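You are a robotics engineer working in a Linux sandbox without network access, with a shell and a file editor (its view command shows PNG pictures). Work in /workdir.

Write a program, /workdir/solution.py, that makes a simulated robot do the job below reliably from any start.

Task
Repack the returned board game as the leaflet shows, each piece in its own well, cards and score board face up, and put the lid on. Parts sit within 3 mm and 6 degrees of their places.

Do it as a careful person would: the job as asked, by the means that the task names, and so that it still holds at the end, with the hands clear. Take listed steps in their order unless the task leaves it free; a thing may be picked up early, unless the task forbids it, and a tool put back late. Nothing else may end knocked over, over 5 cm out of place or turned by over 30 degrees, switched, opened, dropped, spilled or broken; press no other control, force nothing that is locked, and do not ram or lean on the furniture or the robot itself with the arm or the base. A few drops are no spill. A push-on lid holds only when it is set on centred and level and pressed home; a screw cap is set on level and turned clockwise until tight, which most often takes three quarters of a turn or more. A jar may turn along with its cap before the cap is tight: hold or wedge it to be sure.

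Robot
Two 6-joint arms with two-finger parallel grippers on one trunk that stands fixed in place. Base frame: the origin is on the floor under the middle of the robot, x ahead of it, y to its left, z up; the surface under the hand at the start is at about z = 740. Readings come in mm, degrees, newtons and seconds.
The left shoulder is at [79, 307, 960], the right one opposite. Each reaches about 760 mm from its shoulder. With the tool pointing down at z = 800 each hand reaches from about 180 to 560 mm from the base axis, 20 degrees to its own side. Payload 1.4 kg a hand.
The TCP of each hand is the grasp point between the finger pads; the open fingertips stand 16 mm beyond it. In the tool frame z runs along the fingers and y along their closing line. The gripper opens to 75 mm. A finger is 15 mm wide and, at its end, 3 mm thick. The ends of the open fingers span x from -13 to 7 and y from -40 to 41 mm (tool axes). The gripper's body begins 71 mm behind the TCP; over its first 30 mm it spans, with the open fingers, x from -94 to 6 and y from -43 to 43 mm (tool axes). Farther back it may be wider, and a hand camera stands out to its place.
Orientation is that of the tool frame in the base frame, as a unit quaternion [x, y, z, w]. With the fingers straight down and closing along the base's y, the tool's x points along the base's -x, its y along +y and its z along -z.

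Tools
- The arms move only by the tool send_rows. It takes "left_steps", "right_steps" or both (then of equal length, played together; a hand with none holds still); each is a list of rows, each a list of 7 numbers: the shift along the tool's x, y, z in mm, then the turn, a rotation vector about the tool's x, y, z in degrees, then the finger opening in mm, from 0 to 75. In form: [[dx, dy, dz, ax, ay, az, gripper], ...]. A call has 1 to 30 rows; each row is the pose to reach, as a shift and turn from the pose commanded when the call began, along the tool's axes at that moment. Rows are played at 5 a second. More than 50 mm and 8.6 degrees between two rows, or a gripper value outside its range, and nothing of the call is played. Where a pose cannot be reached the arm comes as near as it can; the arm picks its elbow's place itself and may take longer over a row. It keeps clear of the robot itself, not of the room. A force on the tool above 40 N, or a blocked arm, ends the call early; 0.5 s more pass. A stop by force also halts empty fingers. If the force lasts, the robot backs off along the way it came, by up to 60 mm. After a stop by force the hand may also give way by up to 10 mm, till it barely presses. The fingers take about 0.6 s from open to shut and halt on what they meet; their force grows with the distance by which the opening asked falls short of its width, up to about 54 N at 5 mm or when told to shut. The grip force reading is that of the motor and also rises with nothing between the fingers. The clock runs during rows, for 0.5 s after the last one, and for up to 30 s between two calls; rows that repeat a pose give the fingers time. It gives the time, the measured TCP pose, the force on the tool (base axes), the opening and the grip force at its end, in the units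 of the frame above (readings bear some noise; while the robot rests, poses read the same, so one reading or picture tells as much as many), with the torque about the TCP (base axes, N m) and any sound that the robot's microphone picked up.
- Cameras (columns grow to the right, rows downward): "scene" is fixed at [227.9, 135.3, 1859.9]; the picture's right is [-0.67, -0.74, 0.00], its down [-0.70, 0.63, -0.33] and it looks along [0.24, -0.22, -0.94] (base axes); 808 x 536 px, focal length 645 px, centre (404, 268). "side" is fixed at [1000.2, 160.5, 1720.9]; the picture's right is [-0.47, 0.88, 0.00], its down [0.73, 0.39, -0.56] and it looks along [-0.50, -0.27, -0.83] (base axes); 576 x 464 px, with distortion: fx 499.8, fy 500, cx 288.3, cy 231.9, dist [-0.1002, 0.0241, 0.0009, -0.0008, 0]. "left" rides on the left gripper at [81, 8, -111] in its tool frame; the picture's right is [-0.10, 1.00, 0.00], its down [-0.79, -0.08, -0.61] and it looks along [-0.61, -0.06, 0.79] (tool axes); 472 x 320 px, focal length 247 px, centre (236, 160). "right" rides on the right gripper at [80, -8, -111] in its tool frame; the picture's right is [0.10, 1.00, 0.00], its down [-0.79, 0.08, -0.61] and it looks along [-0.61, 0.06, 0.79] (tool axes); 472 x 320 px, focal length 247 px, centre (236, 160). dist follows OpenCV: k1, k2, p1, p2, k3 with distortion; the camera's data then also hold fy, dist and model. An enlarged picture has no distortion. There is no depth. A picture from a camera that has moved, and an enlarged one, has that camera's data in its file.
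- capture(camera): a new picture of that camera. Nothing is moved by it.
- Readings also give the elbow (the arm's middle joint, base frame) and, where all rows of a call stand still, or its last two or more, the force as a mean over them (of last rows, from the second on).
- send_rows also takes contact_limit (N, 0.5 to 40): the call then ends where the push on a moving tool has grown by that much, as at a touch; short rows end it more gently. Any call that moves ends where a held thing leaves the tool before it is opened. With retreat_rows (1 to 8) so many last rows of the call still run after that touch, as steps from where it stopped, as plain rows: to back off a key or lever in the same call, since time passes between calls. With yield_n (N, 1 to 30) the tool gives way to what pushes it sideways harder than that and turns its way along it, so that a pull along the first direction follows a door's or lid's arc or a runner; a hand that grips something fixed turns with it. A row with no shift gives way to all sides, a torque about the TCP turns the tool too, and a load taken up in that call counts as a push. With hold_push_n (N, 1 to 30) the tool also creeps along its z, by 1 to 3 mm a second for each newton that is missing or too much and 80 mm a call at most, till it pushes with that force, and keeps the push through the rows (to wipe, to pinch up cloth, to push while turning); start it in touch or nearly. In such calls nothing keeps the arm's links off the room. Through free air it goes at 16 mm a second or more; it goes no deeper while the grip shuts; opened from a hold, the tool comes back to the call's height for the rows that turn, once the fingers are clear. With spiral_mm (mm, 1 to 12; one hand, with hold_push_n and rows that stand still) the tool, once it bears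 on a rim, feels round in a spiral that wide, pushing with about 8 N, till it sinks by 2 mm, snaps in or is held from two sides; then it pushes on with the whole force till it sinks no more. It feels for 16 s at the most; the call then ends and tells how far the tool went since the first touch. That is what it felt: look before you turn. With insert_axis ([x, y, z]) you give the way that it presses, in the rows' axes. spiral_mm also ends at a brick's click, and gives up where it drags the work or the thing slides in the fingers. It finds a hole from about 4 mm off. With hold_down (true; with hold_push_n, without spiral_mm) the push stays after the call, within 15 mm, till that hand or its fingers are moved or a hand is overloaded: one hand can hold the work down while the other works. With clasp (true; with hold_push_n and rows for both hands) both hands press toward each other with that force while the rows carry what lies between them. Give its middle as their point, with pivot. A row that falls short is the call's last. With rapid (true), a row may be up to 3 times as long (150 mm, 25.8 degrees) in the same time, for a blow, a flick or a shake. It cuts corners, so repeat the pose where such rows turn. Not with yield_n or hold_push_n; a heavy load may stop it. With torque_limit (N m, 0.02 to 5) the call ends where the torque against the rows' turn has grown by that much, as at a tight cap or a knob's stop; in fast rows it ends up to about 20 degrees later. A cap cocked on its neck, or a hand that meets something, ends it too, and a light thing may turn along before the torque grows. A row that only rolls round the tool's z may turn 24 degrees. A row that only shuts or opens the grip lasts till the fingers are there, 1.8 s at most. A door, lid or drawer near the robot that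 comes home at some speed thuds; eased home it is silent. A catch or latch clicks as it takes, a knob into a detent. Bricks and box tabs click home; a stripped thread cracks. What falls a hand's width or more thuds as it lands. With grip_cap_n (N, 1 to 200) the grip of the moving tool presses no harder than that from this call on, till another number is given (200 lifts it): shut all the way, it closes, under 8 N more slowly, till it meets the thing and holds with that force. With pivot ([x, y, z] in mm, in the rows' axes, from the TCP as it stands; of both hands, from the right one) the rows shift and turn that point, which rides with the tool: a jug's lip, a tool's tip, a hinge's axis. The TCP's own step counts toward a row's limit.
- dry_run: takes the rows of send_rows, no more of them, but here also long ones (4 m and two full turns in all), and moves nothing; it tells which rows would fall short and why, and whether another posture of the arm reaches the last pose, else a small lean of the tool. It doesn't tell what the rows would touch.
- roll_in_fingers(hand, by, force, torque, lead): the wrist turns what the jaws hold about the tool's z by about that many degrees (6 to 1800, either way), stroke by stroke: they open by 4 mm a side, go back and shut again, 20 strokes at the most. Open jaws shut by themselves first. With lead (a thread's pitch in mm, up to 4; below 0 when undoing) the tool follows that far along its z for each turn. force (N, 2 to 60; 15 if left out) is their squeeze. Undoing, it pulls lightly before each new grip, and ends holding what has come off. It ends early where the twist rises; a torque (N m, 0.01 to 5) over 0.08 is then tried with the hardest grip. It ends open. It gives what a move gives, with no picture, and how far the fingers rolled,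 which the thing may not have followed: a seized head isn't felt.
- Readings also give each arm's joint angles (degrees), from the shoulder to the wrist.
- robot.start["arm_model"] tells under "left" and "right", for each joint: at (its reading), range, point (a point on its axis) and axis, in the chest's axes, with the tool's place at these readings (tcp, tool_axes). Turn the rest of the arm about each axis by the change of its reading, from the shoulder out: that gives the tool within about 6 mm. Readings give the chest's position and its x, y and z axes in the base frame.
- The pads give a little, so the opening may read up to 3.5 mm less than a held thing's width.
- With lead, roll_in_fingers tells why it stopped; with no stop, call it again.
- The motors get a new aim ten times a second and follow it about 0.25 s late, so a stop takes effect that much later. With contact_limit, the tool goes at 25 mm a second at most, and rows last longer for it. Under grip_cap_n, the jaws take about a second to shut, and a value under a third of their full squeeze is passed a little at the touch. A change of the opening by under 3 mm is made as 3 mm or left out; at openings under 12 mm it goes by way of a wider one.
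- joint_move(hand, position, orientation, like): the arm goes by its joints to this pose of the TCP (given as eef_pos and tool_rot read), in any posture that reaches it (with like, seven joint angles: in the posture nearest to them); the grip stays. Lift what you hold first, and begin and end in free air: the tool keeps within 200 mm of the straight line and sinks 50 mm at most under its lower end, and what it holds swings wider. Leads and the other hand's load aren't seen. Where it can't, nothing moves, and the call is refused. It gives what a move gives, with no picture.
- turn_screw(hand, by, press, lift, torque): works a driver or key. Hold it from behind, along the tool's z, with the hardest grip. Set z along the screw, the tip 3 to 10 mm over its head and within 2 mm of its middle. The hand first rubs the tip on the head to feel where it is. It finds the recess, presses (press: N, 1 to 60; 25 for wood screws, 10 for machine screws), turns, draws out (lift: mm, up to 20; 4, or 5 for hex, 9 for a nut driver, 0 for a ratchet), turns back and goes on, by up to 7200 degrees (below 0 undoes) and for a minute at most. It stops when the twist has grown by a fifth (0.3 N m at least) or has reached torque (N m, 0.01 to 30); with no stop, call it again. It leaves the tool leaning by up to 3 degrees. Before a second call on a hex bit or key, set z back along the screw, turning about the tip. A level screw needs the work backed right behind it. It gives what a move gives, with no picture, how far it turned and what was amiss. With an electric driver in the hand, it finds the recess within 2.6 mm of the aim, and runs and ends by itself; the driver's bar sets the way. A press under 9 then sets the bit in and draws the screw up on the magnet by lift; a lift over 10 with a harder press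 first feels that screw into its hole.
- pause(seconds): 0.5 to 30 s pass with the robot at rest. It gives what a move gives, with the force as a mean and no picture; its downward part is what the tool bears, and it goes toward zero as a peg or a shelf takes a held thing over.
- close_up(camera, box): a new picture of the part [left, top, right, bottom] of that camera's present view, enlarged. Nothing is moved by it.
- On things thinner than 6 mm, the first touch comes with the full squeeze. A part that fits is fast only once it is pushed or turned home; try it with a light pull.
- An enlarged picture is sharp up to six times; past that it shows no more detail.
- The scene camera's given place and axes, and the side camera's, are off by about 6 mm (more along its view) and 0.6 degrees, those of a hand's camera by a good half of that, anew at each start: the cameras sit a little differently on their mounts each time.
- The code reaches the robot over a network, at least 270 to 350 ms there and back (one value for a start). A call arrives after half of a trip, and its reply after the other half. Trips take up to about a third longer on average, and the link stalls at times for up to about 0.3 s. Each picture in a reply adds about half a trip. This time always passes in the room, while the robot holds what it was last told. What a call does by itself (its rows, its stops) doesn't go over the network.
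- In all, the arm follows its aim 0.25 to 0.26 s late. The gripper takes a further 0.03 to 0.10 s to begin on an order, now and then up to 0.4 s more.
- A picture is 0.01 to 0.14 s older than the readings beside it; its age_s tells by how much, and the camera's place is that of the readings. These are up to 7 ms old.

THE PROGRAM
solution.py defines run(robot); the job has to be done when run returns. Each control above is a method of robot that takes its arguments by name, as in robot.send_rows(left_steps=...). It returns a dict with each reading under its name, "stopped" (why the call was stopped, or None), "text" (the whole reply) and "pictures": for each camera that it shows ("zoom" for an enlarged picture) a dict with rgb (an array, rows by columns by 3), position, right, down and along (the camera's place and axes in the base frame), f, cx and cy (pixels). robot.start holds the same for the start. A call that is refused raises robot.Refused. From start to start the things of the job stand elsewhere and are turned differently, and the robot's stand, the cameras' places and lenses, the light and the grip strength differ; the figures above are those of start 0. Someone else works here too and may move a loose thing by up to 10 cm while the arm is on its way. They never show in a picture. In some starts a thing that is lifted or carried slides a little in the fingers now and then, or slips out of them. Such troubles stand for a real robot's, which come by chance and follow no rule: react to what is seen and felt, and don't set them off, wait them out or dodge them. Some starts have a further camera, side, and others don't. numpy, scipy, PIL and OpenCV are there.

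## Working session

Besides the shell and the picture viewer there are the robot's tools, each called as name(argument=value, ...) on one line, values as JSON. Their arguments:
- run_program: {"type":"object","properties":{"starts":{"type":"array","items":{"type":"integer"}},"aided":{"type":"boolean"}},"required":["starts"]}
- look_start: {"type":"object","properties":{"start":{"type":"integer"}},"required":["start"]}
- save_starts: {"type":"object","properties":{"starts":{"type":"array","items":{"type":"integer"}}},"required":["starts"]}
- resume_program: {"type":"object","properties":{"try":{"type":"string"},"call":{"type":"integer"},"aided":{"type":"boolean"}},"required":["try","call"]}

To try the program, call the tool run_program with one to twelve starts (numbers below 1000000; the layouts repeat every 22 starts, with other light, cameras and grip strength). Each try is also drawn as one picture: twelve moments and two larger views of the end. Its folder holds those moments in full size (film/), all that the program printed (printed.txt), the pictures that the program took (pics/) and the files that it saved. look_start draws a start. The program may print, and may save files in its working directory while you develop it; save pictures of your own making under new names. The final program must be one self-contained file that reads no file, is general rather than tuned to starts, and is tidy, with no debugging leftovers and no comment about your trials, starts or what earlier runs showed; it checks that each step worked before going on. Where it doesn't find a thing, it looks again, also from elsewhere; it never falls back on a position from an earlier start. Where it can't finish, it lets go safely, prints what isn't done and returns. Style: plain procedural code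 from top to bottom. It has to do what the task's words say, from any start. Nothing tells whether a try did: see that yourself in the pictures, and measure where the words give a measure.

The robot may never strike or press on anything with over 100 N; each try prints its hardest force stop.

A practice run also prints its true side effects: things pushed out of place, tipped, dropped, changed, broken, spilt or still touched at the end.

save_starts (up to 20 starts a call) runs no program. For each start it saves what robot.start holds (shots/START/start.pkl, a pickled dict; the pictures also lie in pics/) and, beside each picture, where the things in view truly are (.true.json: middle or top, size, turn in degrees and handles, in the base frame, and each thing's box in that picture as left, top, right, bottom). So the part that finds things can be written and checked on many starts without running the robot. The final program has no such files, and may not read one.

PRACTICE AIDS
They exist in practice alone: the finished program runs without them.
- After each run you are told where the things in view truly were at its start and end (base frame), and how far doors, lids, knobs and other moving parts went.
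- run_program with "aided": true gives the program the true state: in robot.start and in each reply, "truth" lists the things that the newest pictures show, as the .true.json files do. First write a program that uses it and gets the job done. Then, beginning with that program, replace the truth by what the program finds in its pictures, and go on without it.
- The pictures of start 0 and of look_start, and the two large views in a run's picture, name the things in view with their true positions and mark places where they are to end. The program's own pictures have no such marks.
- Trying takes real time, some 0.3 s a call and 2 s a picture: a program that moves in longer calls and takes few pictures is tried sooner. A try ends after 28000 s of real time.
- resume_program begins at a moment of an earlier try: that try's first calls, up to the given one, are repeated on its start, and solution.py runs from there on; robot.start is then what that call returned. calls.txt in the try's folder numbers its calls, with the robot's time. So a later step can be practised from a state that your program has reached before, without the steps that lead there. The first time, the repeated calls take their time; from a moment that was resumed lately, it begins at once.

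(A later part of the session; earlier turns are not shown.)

```bash
cd /workdir; cat src/p8_pieces.py src/pz_run.py
```

```text
# ---------------------------------------------------------------- keeping things in sight

def find_again(w, view, thing, reach):
    """Matches and fits a thing that lies within reach of where it was; tells whether it is there."""
    pose, cov = pose_of(w, thing), w.cov.copy()
    on_mat = is_on_mat(thing, pose)
    matches = match(w, view, thing, [pose], reach, facing=True, ground="any")[:1]
    if on_mat:
        matches.append(best_match(w, view, thing, rest_of(thing, pose), pose, reach))

    def fit_from(start, need=np.inf):
        moved = as_step(inv(pose) @ start)
        w.cov = cov.copy()
        loosen(w, thing, (flat_spread if on_mat else spread)(max(2, norm(moved[:3]) - 8), max(3, norm(moved[3:]) / DEG - 8)))
        return fit(w, view, thing, start, 6 if thing.size.max() > 100 else 3.5, need)

    starts = [nearest_turn(thing, start, pose) for score, start in matches if score > 0.2] + [pose]
    dbg("  again", thing.name, [round(m[0], 2) for m in matches], [round(float(fit_from(s)), 2) for s in starts])  #DBG
    return fit_from(max(starts, key=fit_from), 0.55) >= 0.55


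def follow(w, view, thing, need=0.55):
    """Fits a thing that should lie where it was, but may have been pushed."""
    if fit(w, view, thing, need=need, surprise=5) >= need:
        return True
    loosen(w, thing, flat_spread(4, 2) if is_on_mat(thing, pose_of(w, thing)) else spread(3, 4))
    return fit(w, view, thing, reach=5, need=need) >= need or find_again(w, view, thing, 30)


def see(w, camera, thing, margin=8.0):
    if not follow(w, view_of(w, camera, thing, margin), thing):
        thing.found = False
        raise Trouble("the %s is not where it was" % thing.name)
    if thing is w.box:
        follow_box(w)


def follow_held(w, view, piece, need):
    """Fits a piece that should sit in the fingers as it did, and gives the share that fits."""
    if w.arms[piece.holder].width < piece.width / 2:
        raise Trouble("the %s has slipped out of the fingers" % piece.name)
    loosen(w, piece, spread((0.2, 0.1, 0.4), (0.2, 0.8, 0.2)))
    return fit(w, view, piece, need=need, surprise=4)


def see_held(w, piece):
    """Looks, well above all else, how a piece sits in the fingers, and raises Slid if that has changed much."""
    hand, held, at = piece.holder, w.value[piece.name], w.index[piece.name]
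    view = view_of(w, hand, piece, 14)
    share = follow_held(w, view, piece, np.inf)
    cov, values, pads = w.cov.copy(), dict(w.value), tool_pose(w, hand) @ shift(*PAD)
    slides = [pads @ shift(0, 0, mm) @ turn(Y, degrees * DEG) @ shift(*-PAD) @ held
              for degrees in (0, -12, 12, -26, 26, -42, 42) for mm in (0, 4, -4, 8, 12)]
    best_start(w, view, piece, slides[:1 if share >= 0.72 else None], spread((3, 0.3, 3), (0.7, 10, 0.7)), 2.5)
    better = fit(w, view, piece)
    moved = as_step(inv(held) @ w.value[piece.name])
    beyond_doubt = moved @ inv(cov[at, at] + w.cov[at, at]) @ moved > 3.5 ** 2
    slid = as_step(shift(*-PAD) @ w.value[piece.name] @ inv(held) @ shift(*PAD))
    dbg("  slide?", round(share, 2), round(better, 2), slid / spread(1, 1), np.sqrt(moved @ inv(cov[at, at] + w.cov[at, at]) @ moved).round(1))  #DBG
    if better < max(share + 0.12, 0.55) and not (beyond_doubt and better + 0.03 >= share >= 0.72):
        w.cov, w.value = cov, values
        if fit(w, view, piece, need=0.35, surprise=4) < 0.35:
            raise Trouble("the %s is not seen in the fingers" % piece.name)
    elif np.abs(slid / spread(2, 4)).max() > 1:
        dbg("SLID", slid / spread(1, 1))  #DBG
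        raise Slid("the %s has slid in the fingers" % piece.name)


def read_pips(w, view, die):
    """Notes which face a die shows, if that is plain; its pips tell well how it sits in the fingers."""
    pose = inv(camera_belief(w, view.camera)[0]) @ pose_of(w, die)
    spots = np.vstack([PIP_SPOTS, PIP_SPOTS[[0, 2, 6, 8]] * (0.5, 0.5, 1)])
    rgb = sample(view, project(view, carry(pose, spots))[None])[0] + 1
    paleness = rgb.min(1) / rgb.max(1)
    paleness = paleness[:9] - np.median(paleness[9:])
    shown = paleness > 0.55 * paleness.max()
    if shows_top(view, pose) and paleness.max() > 0.2 and shown.sum() <= 6 and (shown == shown[::-1]).all():
        die.lines = pips(PIP_SPOTS[shown])


def locate(w, hand, thing):
    """Makes sure that nothing has been moved, and finds a thing exactly from the hand above it."""
    w.overview = take_view(w, "scene")
    gone = [other for other in w.things if other.found and not other.packed and not still_there(w, other)]
    view = view_of(w, hand, thing, 24)
    if thing.die:
        thing.lines = []
    if gone or not find_again(w, view, thing, 22):
        for other in gone or [thing]:
            other.found = False
        raise Trouble("the %s is not where it was" % (gone or [thing])[0].name)
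    if thing.die:
        read_pips(w, view, thing)


# ---------------------------------------------------------------- dragging things over the mat

# In which parts of its way a thing is shifted along x, shifted along y, and turned.
TIMINGS = [((0, 1), (0, 1), (0, 1)), ((0, 0.6), (0.4, 1), (0, 1)), ((0, 0.5), (0, 0.5), (0.5, 1)),
           ((0.5, 1), (0.5, 1), (0, 0.5)), ((0, 0.7), (0, 0.7), (0.3, 1)), ((0, 1), (0, 1), (0.5, 0.95)),
           ((0, 0.35), (0.3, 1), (0.3, 0.7))]


def ground_way(start, place, spin, timing):
    shares = ramp(np.linspace(0, 1, 50)[:, None], *np.transpose(timing))
    way = turn(Z, spin * shares[:, 2]) @ shift(*-start[:3, 3]) @ start
    way[:, :3, 3] = start[:3, 3] + np.r_[place - start[:2, 3], 0] * shares
    return way


def is_hit(thing, way, solids, margin):
    """Whether a thing that is dragged along a way comes nearer to solids than the margin, and than it is."""
    gap = clearance(way, footprint(thing), solids)
    return gap.min() < min(margin, gap[0] - 1)


def dragging_plan(w, thing, way, grips, opening):
    """The hand and the grip that take a thing farthest along a way, and how many of its poses they reach."""
    options = []
    for hand in HANDS:
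        costs = strain(w, hand, way @ np.array(grips)[:, None])
        for grip, cost in zip(grips, costs):
            reached = int(np.argmin(np.r_[np.isfinite(cost), False]))
            if reached:
                options += [(cost[:end].max() + 2 * (1 + grip[2, 2]) + 8 * (1 - end / len(way)), hand, grip, end)
                            for end in {reached, reached * 4 // 5, reached // 2} if end > len(way) / 8]
    held = [thing] + [piece for piece in w.pieces if piece.packed and thing is w.box]
    others, balls = obstacles(w, held), hand_points(opening)
    for _, hand, grip, end in possible(options)[:150]:
        tools = way[:end] @ grip
        ways = approach(tools[[0, -1]], REACH_IN)
        if (np.isfinite(strain(w, hand, ways)).all() and clearance(ways[0], balls, solids_of(w, held)).min() > -0.5
                and clearance(np.concatenate([tools, *ways]), balls, others).min() > 6):
            return hand, grip, end
    return None


def top_grips(thing, reaches=(0,)):
    """Tool poses in a thing's frame with both fingertips on its top, some way short of its middle."""
    return [turn(Z, yaw) @ shift(-reach, 0, thing.size[2] / 2) @ turn(Y, -tilt * DEG) @ DOWN @ shift(-FINGER_FRONT, 0, -16)
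            for yaw in around(24) for reach in reaches for tilt in (10, 22, 34, 44, 51, 56, 61) if tilt > 0.6 * reach]


def pull(w, thing, ways, reaches, opening, push):
    """Slides a thing along the first of some ways that a hand can follow, with the fingertips pushing on its top.

    Tells whether there was such a way.
    """
    for way in ways:
        plan = dragging_plan(w, thing, way, top_grips(thing, reaches), opening)
        if plan:
            break
    else:
        return False
    hand, grip, end = plan
    dbg("PULL", thing.name, hand, end, way[0][:2, 3], way[-1][:2, 3], np.degrees(np.arccos(-grip[2, 2])).round())  #DBG
    take_over(w, hand)
    w.arms[hand].opening = opening
    travel(w, hand, approach(way[0] @ grip, REACH_IN)[-1])
    locate(w, hand, thing)
    for height, mm in ((14, 3), (3, 2)):
        close_in(w, hand, np.eye(4), raised(nearest_turn(thing, pose_of(w, thing), way[0]) @ grip, height), mm, 2, pace=8)
        if height > 3:
            see(w, hand, thing)
    tools = [tool_pose(w, hand)]
    for pose in [nearest_turn(thing, pose_of(w, thing), way[0]), *way[end - 1:6:-7][::-1]]:
        tools += between(tools[-1], raised(pose @ grip, -push), 4 if len(tools) == 1 else 8, 3)
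    thing.found = False
    lead(w, {hand: tools[1:]}, 3)
    moved = tool_pose(w, hand) @ inv(grip)
    suppose(w, thing, on_table(*moved[:2, 3], yaw_of(moved)) @ thing.rests[0], flat_spread(15, 8))
    slide(w, hand, approach(tool_pose(w, hand), [75])[0], 10)
    park(w, hand)
    thing.found = find_again(w, view_of(w, "scene", thing, 50), thing, 45)
    if not thing.found:
        raise Trouble("the %s has not come along" % thing.name)
    return True


def pull_nearer(w, piece):
    """Slides a flat piece that lies far out towards the robot, and tells whether it could."""
    start = pose_of(w, piece)
    away = min((start[:2, 3] - shoulder(hand)[:2] for hand in HANDS), key=norm)
    if norm(away) < 540 or piece.size[2] > piece.size[0] or start[2, 2] < 0.9 or not is_on_mat(piece, start):
        return False
    ways = [ground_way(start, start[:2, 3] - turn(Z, aside * DEG)[:2, :2] @ away * length / norm(away), 0, TIMINGS[0])
            for length in (90, 50) for aside in (0, -25, 25, -50, 50)]
    ways = [way for way in ways if not is_hit(piece, way, obstacles(w, [piece])[1:], 20)]
    return pull(w, piece, ways, (0, piece.size[1] / 2 - 7), piece.size[1] / 3, 10)


# ---------------------------------------------------------------- handling the pieces

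GRIP_FORCE = 25
CARRY_HEIGHT = BOX_TOP + 14


def pick_up(w, hand, piece, grip):
    take_over(w, hand)
    w.arms[hand].opening = opening_for(w, piece, pose_of(w, piece), grip)
    tool = way_to_thing(w, hand, piece, pose_of(w, piece), grip)[1] @ grip[0]
    travel(w, hand, approach(tool, REACH_IN)[-1])
    locate(w, hand, piece)
    cost, pose = way_to_thing(w, hand, piece, pose_of(w, piece), grip, true_joints(w, hand, tool), SLACK)
    if not np.isfinite(cost):
        raise Trouble("the %s cannot be gripped as planned" % piece.name)
    seize = inv(pose_of(w, piece)) @ pose @ grip[0]
    above = extent(piece, pose)[1][2] + 4 - carry(pose @ grip[0], [(0, 0, 16)])[0, 2]
    for distance, mm in ((min(above / 0.88, 40), 2.0), (0, 1.5), (0, 1.2)):
        goal = approach(pose_of(w, piece) @ seize, [distance])[0]
        close_in(w, hand, shift(*PAD), goal @ shift(*PAD), mm, 1.5, pace=8 if distance else 4)
        if mm > 1.2:
            see(w, hand, piece)
    # The shutting fingers push the piece to their middle and turn it square with their pads.
    off = as_step(shift(*-PAD) @ inv(tool_pose(w, hand)) @ pose_of(w, piece) @ seize @ shift(*PAD))
    dbg("  grip error", off / spread(1, 1))  #DBG
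    held = shift(*PAD) @ as_pose(off * (1, 0, 1, 0, 1, 0)) @ shift(*-PAD) @ inv(seize)
    set_fingers(w, hand, 0, 3, grip_cap_n=GRIP_FORCE)
    dbg("  width", w.arms[hand].width, grip[1])  #DBG
    if abs(w.arms[hand].width - grip[1] + 1) > 4.5:
        piece.found = False
        raise Trouble("the fingers missed the %s" % piece.name)
    suppose(w, piece, tool_pose(w, hand) @ held, spread((1, 0.35, 1), (1, 2, 0.7)), hand)
    piece.width = grip[1]
    slide(w, hand, approach(tool_pose(w, hand), [22], is_in_box(w, pose))[0], 6, 0)
    rise(w, hand, CARRY_HEIGHT)


def grip_on(w, piece):
    return inv(w.value[piece.name]), piece.width


def despite_slides(w, step, piece, *details):
    """Does a step with a piece that is held, and begins it anew when the piece slides in the fingers."""
    for _ in range(5):
        try:
            see_held(w, piece)
            return step(w, piece, *details)
        except Slid:
            rise(w, piece.holder, CARRY_HEIGHT)
    raise Trouble("the %s keeps sliding in the fingers" % piece.name)


def release(w, piece, rest, doubt):
    """Opens the fingers a little, and draws the hand back from a piece that should come to rest at a pose."""
    hand = piece.holder
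    set_fingers(w, hand, piece.width + OPEN_TO_RELEASE, 2)
    suppose(w, piece, rest, doubt)
    tool = tool_pose(w, hand)
    lead(w, {hand: between(tool, approach(tool, [38])[0], 6, 2)})


def put_down(w, piece, place, watch=True):
    """Sets a piece that is held down on the mat."""
    hand = piece.holder
    cost, place, tool = way_to_rest(w, hand, piece, place, grip_on(w, piece), LEANS_AT_NEED, SLACK)
    if not np.isfinite(cost):
        raise Trouble("the %s cannot be put down as planned" % piece.name)
    travel(w, hand, approach(tool, [CARRY_HEIGHT])[0])
    if watch:
        see_held(w, piece)
    close_in(w, hand, shift(*PAD), approach(tool, [8])[0] @ shift(*PAD), 1.5, 1.5, pace=8)
    drop = extent(piece, pose_of(w, piece))[0][2] - TABLE + 2.5
    for _ in range(3):
        start = tool_pose(w, hand)
        lead(w, {hand: between(start, raised(start, -drop), 2, 2)})
        dbg("  touch", drop, (start - tool_pose(w, hand))[2, 3], w.arms[hand].force)  #DBG
        if (start - tool_pose(w, hand))[2, 3] < drop - 1.5:
            break
        drop = 3.5
    release(w, piece, shift(*(pose_of(w, piece) - place)[:2, 3]) @ place, flat_spread(2, 3))
    see(w, hand, piece, 24)


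def lay_down(w, piece):
    """Puts a piece that is held back on the mat, however it may sit in the fingers."""
    plans = possible(plan for rest in piece.rests
                     for plan in resting_plans(w, piece, piece.holder, grip_on(w, piece), rest, leans=LEANS_AT_NEED))
    if not plans:
        raise Trouble("there is no place to put the %s down" % piece.name)
    put_down(w, piece, plans[0][1], False)


def insert(w, piece):
    """Lowers a piece that is held into its well, watching both, and lets it go there."""
    hand = piece.holder
    cost, free = way_to_seat(w, hand, piece, grip_on(w, piece), pose_of(w, w.box), SLACK)
    if not np.isfinite(cost):
        raise Trouble("the %s is not held so that it can go into its well" % piece.name)
    low, high = extent(piece, free)
    depth = piece.rim - low[2]
    turns = np.array([2, 2, np.degrees(1 / (high - low)[:2].max())]).clip(0.4)

    def steer(height, aside=(0, 0), mm=0.0, tries=1, pace=1.5):
        goal = pose_of(w, w.box) @ shift(*aside, depth + height) @ free
        close_in(w, hand, w.value[piece.name], goal, mm, turns, tries, pace)

    def look():
        """Where the piece is against the mouth of its well."""
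        view = view_of(w, hand, piece, 22)
        if follow_held(w, view, piece, 0.35) < 0.35:
            dbg("SLID? lost")  #DBG
            raise Slid("the %s has slid in the fingers" % piece.name)
        if fit(w, view, w.box, need=0.6, surprise=5) < 0.6:
            see(w, hand, w.box)
        dbg("  look", as_step(inv(free) @ inv(pose_of(w, w.box)) @ pose_of(w, piece))[3:] / DEG, (inv(pose_of(w, w.box)) @ pose_of(w, piece) - free)[:3, 3] - (0, 0, depth), w.arms[hand].force)  #DBG
        return (inv(pose_of(w, w.box)) @ pose_of(w, piece) - free)[:3, 3] - (0, 0, depth)

    travel(w, hand, raised(pose_of(w, w.box) @ free, CARRY_HEIGHT - low[2]) @ inv(w.value[piece.name]))
    see_held(w, piece)
    see(w, hand, w.box)
    steer(9, mm=2.0, tries=2, pace=8)
    see(w, hand, w.box)
    toward = (inv(pose_of(w, w.box)) @ tool_pose(w, hand))[:2, 0]
    for aside in np.array([0, 0, 1.0, -1.0, 0, 2.0, -2.0])[:, None] * toward:
        for _ in range(3):
            steer(2.5, aside, (0.7, 0.7, 1.2), 3, 3)
            if np.abs(look()[:2] - aside).max() < 0.9:
                break
        for height in (-1, -5):
            steer(max(height, -depth - 1), aside)
        if look()[2] < max(-2.8, 1.2 - depth):
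            break
    else:
        raise Trouble("the %s does not go into its well" % piece.name)
    for _ in range(2):
        steer(-depth - 1, aside, (3, 3, 2.2), 1, 2)
    release(w, piece, pose_of(w, piece), spread(2, 4))
    see(w, hand, w.box)
    if not is_seated(w, hand, piece):
        raise Trouble("the %s has not settled in its well" % piece.name)


def set_aside(w, piece, entries, keep_clear=(), limit=np.inf):
    """Moves a piece to a better place on the mat, if one is found at a cost under the limit."""
    cost, hand, grip, place = staging_plan(w, piece, entries, keep_clear)
    dbg("STAGE", piece.name, round(cost, 1), hand, None if place is None else place[:3, 3])  #DBG
    if cost < limit:
        pick_up(w, hand, piece, grip)
        despite_slides(w, put_down, piece, place)
    return cost < limit


def make_room(w, piece, keep_clear=()):
    """Moves the nearest neighbour away from a piece that cannot be gripped."""
    place = pose_of(w, piece)[:3, 3]
    others = possible((gaps(place, solids_of(w, [other])[0]), other) for other in w.pieces
                      if other is not piece and not other.packed)
    for distance, other in others:
        if distance < 190 and set_aside(w, other, [], list(keep_clear) + [(shift(*place), np.full(3, 190.0))]):
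            return
    raise Trouble("no hand can grip the %s" % piece.name)


def pack(w, piece):
    """Takes a piece one step towards its well."""
    entries = ways_in(w, piece, pose_of(w, w.box))
    cost, hand, grip = direct_plan(w, piece, pose_of(w, piece), entries)
    dbg("PACK", piece.name, round(cost, 1), hand, grip and np.degrees(np.arccos(-(piece.seat @ grip[0])[2, 2])).round())  #DBG
    if cost > 3 and set_aside(w, piece, entries, limit=cost - 1):
        return
    if not np.isfinite(cost):
        return pull_nearer(w, piece) or make_room(w, piece)
    pick_up(w, hand, piece, grip)
    despite_slides(w, insert, piece)


def inspect(w, pieces):
    """Looks once more whether pieces lie in their wells, before they are covered."""
    sides = []
    for _ in range(3):
        hand = look_from_new_side(w, np.mean([pose_of(w, piece)[:3, 3] for piece in pieces], 0) + (0, 0, 18), sides)
        see(w, hand or "scene", w.box)
        pieces = [piece for piece in pieces if not is_seated(w, hand or "scene", piece)]
        if not pieces:
            return
    raise Trouble("the %s is no longer in its well" % pieces[0].name)


# ---------------------------------------------------------------- the job

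def free_hands(w):
    """Opens the hands, unless they still hold a piece."""
    if w.clasped:
        unclasp_lid(w)
        w.lid.found = False
    for hand, arm in w.arms.items():
        if arm.opening == 0:
            set_fingers(w, hand, 0, 2)
        piece = held_by(w, hand)
        if piece and arm.width < piece.width / 2:
            suppose(w, piece, pose_of(w, piece), spread(5, 5))
            piece.found = False
        if arm.opening == 0 and not held_by(w, hand):
            set_fingers(w, hand, arm.width + 10, 2)


def next_step(w):
    """Does the first thing that is still to do."""
    for piece in w.pieces:
        if piece.holder:
            return lay_down(w, piece)
    missing = [thing.name for thing in w.things if not thing.found]
    if missing:
        raise Trouble("not found: " + ", ".join(missing))
    if not box_is_placed(w):
        w.box.tries += 1
        return place_box(w)
    for piece in w.pieces:
        if not piece.packed:
            if piece is w.pieces[-1]:
                inspect(w, w.pieces[:-1])
            piece.tries += 1
            return pack(w, piece)
    w.lid.tries += 1
    close_box(w)


def run(robot):
    robot = _Count(robot)  #DBG
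    w = new_world(robot)
    troubles, look_round = 0, True
    look_round = dbg_load(w)  #DBG
    while not w.lid.packed and troubles < 7 and max(thing.tries for thing in w.things) < 12:
        try:
            if look_round:
                free_hands(w)
                survey(w)
                dbg_state(w)  #DBG
            look_round = False
            dbg_save(w)  #DBG
            next_step(w)
        except Trouble as trouble:
            print("Trouble: %s." % trouble)
            dbg("TROUBLE", trouble)  #DBG
            troubles, look_round = troubles + 1, True
            troubles += 3 * ("not found" in str(trouble))  #DBG
    free_hands(w)
    for hand in HANDS:
        park(w, hand)
    left = [thing.name for thing in w.pieces + [w.lid] if not thing.packed]
    print("Not done: %s." % ", ".join(left) if left else "The game is packed and its lid is on.")
```

```bash
cd /workdir; cat src/p6_search.py
```

```text
# ---------------------------------------------------------------- finding the things

WORK_MIDDLE, WORK_HALF = np.array([490.0, 0]), np.array([370.0, 640])
TILTS = [turn(Z, way) @ turn(Y, tilt * DEG) @ turn(Z, -way) for tilt, count in ((0, 1), (18, 6), (36, 9)) for way in around(count)]
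LOOKOUTS = (("left", 560, 280), ("left", 330, 330), ("right", 600, -330), ("right", 330, -300),
            ("left", 420, 20), ("right", 640, -20), ("left", 700, 420))


def lying_ways(thing, rest, place, fineness, coarsest=15 * DEG):
    """Poses of a thing at rest at a place, turned every way that makes a difference."""
    upright = abs(rest[2, 2]) > 0.99
    if upright and thing.round:
        return on_table(*place[:2]) @ rest[None]
    span = 2 * np.pi / (len(thing.turns) if upright else len(thing.turns) // len(EVERY_WAY))
    step = min(fineness / thing.size.max(), coarsest)
    return on_table(*place[:2]) @ turn(Z, around(int(span / step), span)) @ rest


def is_taken(w, place):
    """Whether a thing that has been found already stands at a place."""
    return any(gaps(np.r_[place[:2], pose[2, 3]], (pose, half)) < 4
               for pose, half in solids_of(w, [thing for thing in w.things if not thing.holder]))


def best_match(w, view, thing, rest, near, reach):
    """The score and the pose of a thing at rest within reach of a pose."""
    if thing.size.max() > 100:
        poses = shift(*near[:3, 3]) @ turn(Z, np.arange(-8, 9, 2) * DEG) @ shift(*-near[:3, 3]) @ near
    else:
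        poses = lying_ways(thing, rest, near[:3, 3], 6)
    return match(w, view, thing, poses, reach)[0]


def tipping(thing, pose, other):
    """The least angle by which a thing has to be tipped from one pose to lie as in another."""
    return np.arccos(np.clip(((pose @ thing.turns)[:, 2, :3] @ other[2, :3]).max(), -1, 1))


def rest_of(thing, pose):
    """The way of lying on the table that is most like a pose."""
    return min(thing.rests, key=lambda rest: tipping(thing, pose, rest))


def is_on_mat(thing, pose):
    rest = rest_of(thing, pose)
    return pose[2, 3] < TABLE + rest[2, 3] + 4 and tipping(thing, pose, rest) < 8 * DEG


def is_in_box(w, pose):
    return w.box.found and gaps(pose[:3, 3], (pose_of(w, w.box), w.box.size / 2 + (0, 0, 50))) < 0


def best_start(w, view, thing, starts, doubt, reach):
    """Takes a thing to be at that one of several poses from which its edges fit best, and gives that fit's share."""
    shares = []
    for start in starts:
        suppose(w, thing, start, doubt, thing.holder)
        shares.append(fit(w, view, thing, reach=reach, need=np.inf))
    suppose(w, thing, starts[np.argmax(shares)], doubt, thing.holder)
    return max(shares)


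def settle_on(w, view, thing, pose):
    """Takes a thing to lie at a matched pose and fits its edges; the box is tried both ways round."""
    if thing is w.box:
        best_start(w, view, thing, pose @ turn(Z, around(2)), flat_spread(6, 3), 5)
        pose = pose_of(w, thing)
    suppose(w, thing, pose, flat_spread(20, 10))
    share = fit(w, view, thing, reach=4 if thing.size.max() > 100 else 2.5, need=0.3)
    if share < 0.3:
        suppose(w, thing, pose, flat_spread(5, 4))
    return share


def search(w, view, wanted):
    """Looks for things all over a picture, and takes a closer look at each likely place."""
    hints = [(score, thing, rest, pose) for thing in wanted for rest in thing.rests
             for score, pose in match(w, view, thing, lying_ways(thing, rest, WORK_MIDDLE, 20), WORK_HALF, from_above=True)
             if score > 0.25]
    hints.sort(key=lambda hint: -hint[0] - hint[1].size.max() / 500)
    tried = []
    for _, thing, _, pose in hints:
        place = pose[:3, 3]
        if thing.found or is_taken(w, place) or any(thing is other and norm(place - at) < 12 for other, at in tried):
            continue
        rivals = [(other, rest, near) for _, other, rest, near in hints if not other.found
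                  and norm(near[:2, 3] - place[:2]) < 12 and (other.size.max() > 100) == (thing.size.max() > 100)]
        tried += [(other, place) for other, _, _ in rivals]
        close = take_close_view(w, view.camera, carry(pose, block(*thing.size)), 30)
        (score, pose), winner = max(((best_match(w, close, other, rest, near, 14), other) for other, rest, near in rivals),
                                    key=lambda result: result[0][0])
        dbg("search", view.camera, thing.name, place, "->", winner.name, round(score, 2), [(o.name, round(best_match(w, close, o, r, n, 14)[0], 2)) for o, r, n in rivals])  #DBG
        if score > (0.4 if winner.size.max() > 100 else 0.56) and not is_taken(w, pose[:3, 3]):
            settle_on(w, close, winner, pose)


def table_colours(w, points):
    """The colours that the last overview shows at points of the table, and whether it shows them."""
    pixels = project(w.overview, carry(inv(w.value["scene"]), np.c_[points, np.full(len(points), TABLE)]))
    return sample(w.overview, pixels[None])[0], in_sight(w.overview, pixels, [], 1)


def find_leaflet(w):
    """Marks off the leaflet's stand: the large pale patch at the far side of the table."""
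    grid = np.stack(np.meshgrid(np.arange(620, 900, 5.0), np.arange(-560, 560, 5.0), indexing="ij"), -1)
    rgb, seen = table_colours(w, grid.reshape(-1, 2))
    paper = (likeness(w.overview, rgb, "grey") > 0.5) & seen
    for pose, half in solids_of(w, w.things):
        paper &= gaps(np.c_[grid.reshape(-1, 2), np.full(len(rgb), pose[2, 3])], (pose, half)) > 8
    paper = cv2.morphologyEx(paper.reshape(grid.shape[:2]).astype(np.uint8), cv2.MORPH_OPEN, np.ones((2, 2), np.uint8))
    count, labels, stats, _ = cv2.connectedComponentsWithStats(paper)
    w.leaflet = shift(870, 0, TABLE + 150), np.array([150.0, 400, 150])
    if count > 1 and stats[1:, cv2.CC_STAT_AREA].max() > 300:
        sheet = labels == 1 + stats[1:, cv2.CC_STAT_AREA].argmax()
        front = grid[sheet.argmax(0), np.arange(sheet.shape[1])][sheet.any(0)]
        slants = np.tan(np.arange(-25, 26) * DEG)
        slant = slants[np.argmin([np.mean(x - x.min()) for x in front[:, 0] - slants[:, None] * front[:, 1]])]
        axes = turn(Z, -np.arctan(slant))
        local = front @ axes[:2, :2]
        edge = np.percentile(local[:, 0], 20)
        low, high = local[local[:, 0] < edge + 40, 1].min(), local[local[:, 0] < edge + 40, 1].max()
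        w.leaflet = axes @ shift(edge + 146, (low + high) / 2, TABLE + 150), np.array([150, (high - low) / 2 + 8, 150])


def still_there(w, thing):
    """Whether a thing lies where it did; a closer look decides where the overview shows the colour of the mat."""
    pose, view = pose_of(w, thing), w.overview
    outline = project(view, carry(inv(w.value["scene"]) @ pose, thing.parts[0][0]))
    outline = outline[hull(outline)[0]]
    inside = np.vstack([outline.mean(0) + share * (outline - outline.mean(0)) for share in (0.3, 0.55, 0.8)])
    clear = in_sight(view, inside, hand_outlines(w, view), 4)
    mat = (likeness(view, sample(view, inside[None]), "mat") * clear).mean()
    dbg("  there", thing.name, round(float(mat), 2)) if mat > (0.25 if thing.size.max() > 100 else 0.45) else None  #DBG
    if mat < (0.25 if thing.size.max() > 100 else 0.45):
        return True
    return fit(w, view_of(w, "scene", thing, 20), thing, reach=5, need=0.5) >= 0.5


def survey(w):
    """Parks the arms, checks that the loose things are where they were, and looks for those that are not."""
    for hand in HANDS:
        park(w, hand)
    w.overview = take_view(w, "scene")
    loose = [thing for thing in w.things if not thing.packed and not thing.holder]
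    for thing in loose:
        thing.found = thing.found and still_there(w, thing)
        if thing.die and not thing.found:
            thing.lines = []
    search(w, w.overview, [thing for thing in loose if not thing.found])
    follow_box(w)
    if w.leaflet is None:
        find_leaflet(w)
    if not w.calibrated and w.box.found:
        calibrate(w)
    for piece in w.pieces:
        if w.box.found and not piece.found and pose_of(w, piece)[2, 3] > 0:
            search_near(w, piece, pose_of(w, piece)[:2, 3])
    for hand, x, y in LOOKOUTS:
        if all(thing.found for thing in loose):
            break
        park(w, other_hand(hand))
        if go_and_see(w, hand, np.array([x, y, TABLE]), (400, 460)):
            search(w, take_view(w, hand), [thing for thing in loose if not thing.found])
    for piece in w.pieces:
        if w.box.found and not piece.found:
            search_near(w, piece, pose_of(w, w.box)[:2, 3])


def other_hand(hand):
    return "left" if hand == "right" else "right"


def follow_box(w):
    """Keeps the packed pieces with the box."""
    for piece in w.pieces:
        if piece.packed:
            suppose(w, piece, nearest_turn(piece, pose_of(w, w.box) @ piece.seat, pose_of(w, piece)), spread(1, 2))


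def is_seated(w, camera, piece):
    """Looks whether a piece lies in its well."""
    seat = nearest_turn(piece, piece.seat, inv(pose_of(w, w.box)) @ pose_of(w, piece))
    view = take_close_view(w, camera, carry(pose_of(w, w.box) @ seat, block(*piece.size)), 14)
    fit(w, view, w.box, need=0.5, surprise=5)
    suppose(w, piece, pose_of(w, w.box) @ seat, spread((1, 1, 0.7), (1, 1, 2)))
    share = fit(w, view, piece, reach=3, need=0.52)
    piece.found = piece.packed = share >= 0.52 and is_in_well(w, piece)
    dbg("SEAT", piece.name, piece.packed, round(share, 2), (inv(pose_of(w, w.box)) @ pose_of(w, piece) - seat)[:3, 3])  #DBG
    return piece.packed


def is_in_well(w, piece):
    pose = inv(pose_of(w, w.box)) @ pose_of(w, piece)
    return ((np.abs(pose - piece.seat)[:3, 3] < (3, 3, 2)).all() and tipping(piece, pose, piece.seat) < 5 * DEG)


def look_from_new_side(w, point, sides):
    """Takes a hand's camera to see a point from another side than those in the list, and gives that hand."""
    options = []
    for hand in HANDS:
        tools, costs = viewpoints(w, hand, point, (200, 250, 330))
        eyes = (tools @ w.value[hand])[:, :3, 3]
        costs = costs + norm(eyes - point, axis=1) / 100 + w.arms[hand].parked + 3 * bool(held_by(w, hand))
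        costs += sum(4 * ramp(norm(eyes - side, axis=1), 140, 40) for side in sides)
        options += [(cost, hand, tool, eye) for cost, tool, eye in zip(costs, tools, eyes)]
    if not options:
        return None
    _, hand, tool, eye = cheapest(*options)
    sides.append(eye)
    take_over(w, hand)
    travel(w, hand, tool, 3)
    return hand


def is_explained(w, view, piece, pose):
    """Whether another piece shows a piece's colour where that would be in a picture."""
    to_camera = inv(camera_belief(w, view.camera)[0])
    pixel, own = project(view, (to_camera @ pose)[None, :3, 3]), piece.parts[0][1].replace("mint", "green")
    return any(outside(pixel, project(view, carry(to_camera @ pose_of(w, other), points)))[0] < 4
               for other in w.pieces if other.found and other is not piece for points, colour in other.parts + other.marks
               if colour and colour.replace("mint", "green") == own)


def search_near(w, piece, place):
    """Looks from close by for a piece that may lie anyhow about a place: in the box, or on another thing."""
    point, sides = np.r_[place, TABLE + INSERT_TOP], []
    by_box = norm(place - pose_of(w, w.box)[:2, 3]) < 150
    for _ in range(3):
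        hand = look_from_new_side(w, point, sides)
        if not hand:
            return
        if by_box:
            see(w, hand, w.box)
            if is_seated(w, hand, piece):
                return
        view = take_view(w, hand)
        hints = [hint for rest in piece.rests for hint in
                 match(w, view, piece, raised(lying_ways(piece, rest, place, 8), INSERT_TOP), 120, ground="any")]
        hints = [hint for hint in hints if hint[0] > 0.3 and not is_explained(w, view, piece, hint[1])]
        if not hints:
            continue
        score, pose = max(hints, key=lambda hint: hint[0])
        view = take_close_view(w, hand, carry(pose, block(*piece.size)), 18)
        level = np.concatenate([lying_ways(piece, rest, (0, 0), 8, 22 * DEG) for rest in piece.rests])
        level[:, :3, 3] = 0
        starts = [match(w, view, piece, shift(*pose[:3, 3]) @ tilt @ level, 14, True, ground="any")[0][1] for tilt in TILTS]
        share = best_start(w, view, piece, starts, spread(14, 12), 3.5)
        dbg("NEAR", piece.name, round(score, 2), round(share, 2), pose_of(w, piece)[:3, 3], pose_of(w, piece)[:3, 2])  #DBG
        if share >= 0.55:
            fit(w, view, piece, reach=3.5)
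            hand = look_from_new_side(w, pose_of(w, piece)[:3, 3], sides)
            if hand and by_box:
                see(w, hand, w.box)
            if hand and follow(w, view_of(w, hand, piece, 18), piece):
                piece.packed = is_in_well(w, piece)
                dbg("NEAR", piece.name, piece.packed, pose_of(w, piece)[:3, 3], pose_of(w, piece)[:3, 2])  #DBG
                return
        piece.found = False


# ---------------------------------------------------------------- measuring the robot's own errors

def calibrate(w):
    """Looks at the box from several postures of each arm, and at the fingertips."""
    views = []
    for hand in HANDS:
        middle = pose_of(w, w.box)[:3, 3] + (0, 0, 30)
        tools, cost = viewpoints(w, hand, middle, (270, 330, 400), (-18, 0, 18), 48)
        if not len(tools):
            continue
        joints = true_joints(w, hand, tools) * (2, 1, 1, 1, 1.5, 0.6)
        chosen = [int(np.argmin(cost))]
        while len(chosen) < 6:
            chosen.append(int(np.argmax(norm(joints[:, None] - joints[chosen], axis=2).min(1) - 0.4 * cost)))
        for k in chosen[:1] + sorted(chosen[1:], key=lambda k: joints[k, 5]):
            try:
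                travel(w, hand, tools[k], 3)
            except Trouble:
                continue
            view = take_view(w, hand)
            score, start = best_match(w, view, w.box, np.eye(4), pose_of(w, w.box), 45)
            if score > 0.2 and fit(w, view, w.box, start, 7, 0.6) >= 0.6:
                views.append((view, w.arms[hand].lead))
        park(w, hand)
    if len(views) < 4:
        w.box.found = False
        raise Trouble("the hands do not see the box where it was")
    # The first fits began far from the truth, so the same pictures are weighed once more.
    known = {thing.name: pose_of(w, thing) for thing in w.things if thing.found}
    w.cov = w.first_cov.copy()
    for thing in w.things:
        if thing.found:
            suppose(w, thing, known[thing.name], flat_spread(10, 3))
    for view, lead in views:
        note_joints(w, view.camera, view.joints)
        w.arms[view.camera].lead = lead
        fit(w, view, w.box, reach=5, need=0.6)
    for hand in HANDS:
        note_joints(w, hand, PARKED)
        measure_fingers(w, hand)
    fit(w, view_of(w, "scene", w.box, 20), w.box, reach=6, need=0.6)
    w.calibrated = True


def measure_fingers(w, hand):
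    """Finds where the camera sits on the hand, from the fingertips in its pictures."""
    for y in (300, 200, 400):
        travel(w, hand, on_table(330, y * HANDS[hand]) @ shift(z=170) @ DOWN)
        shares = []
        for opening in (70, 30):
            set_fingers(w, hand, opening, 3)
            pieces = hand_pieces(w.arms[hand].width + 0.2)
            tips = new_thing(None, (40, 40, 40), list(zip(pieces, ("dark", "dark", None, None))), holder=hand)
            view = take_close_view(w, hand, carry(tool_pose(w, hand), np.vstack(pieces[:2])), 8)
            shares.append(fit(w, view, tips, reach=9, need=0.7))
        if min(shares) >= 0.7:
            break
    park(w, hand)
```

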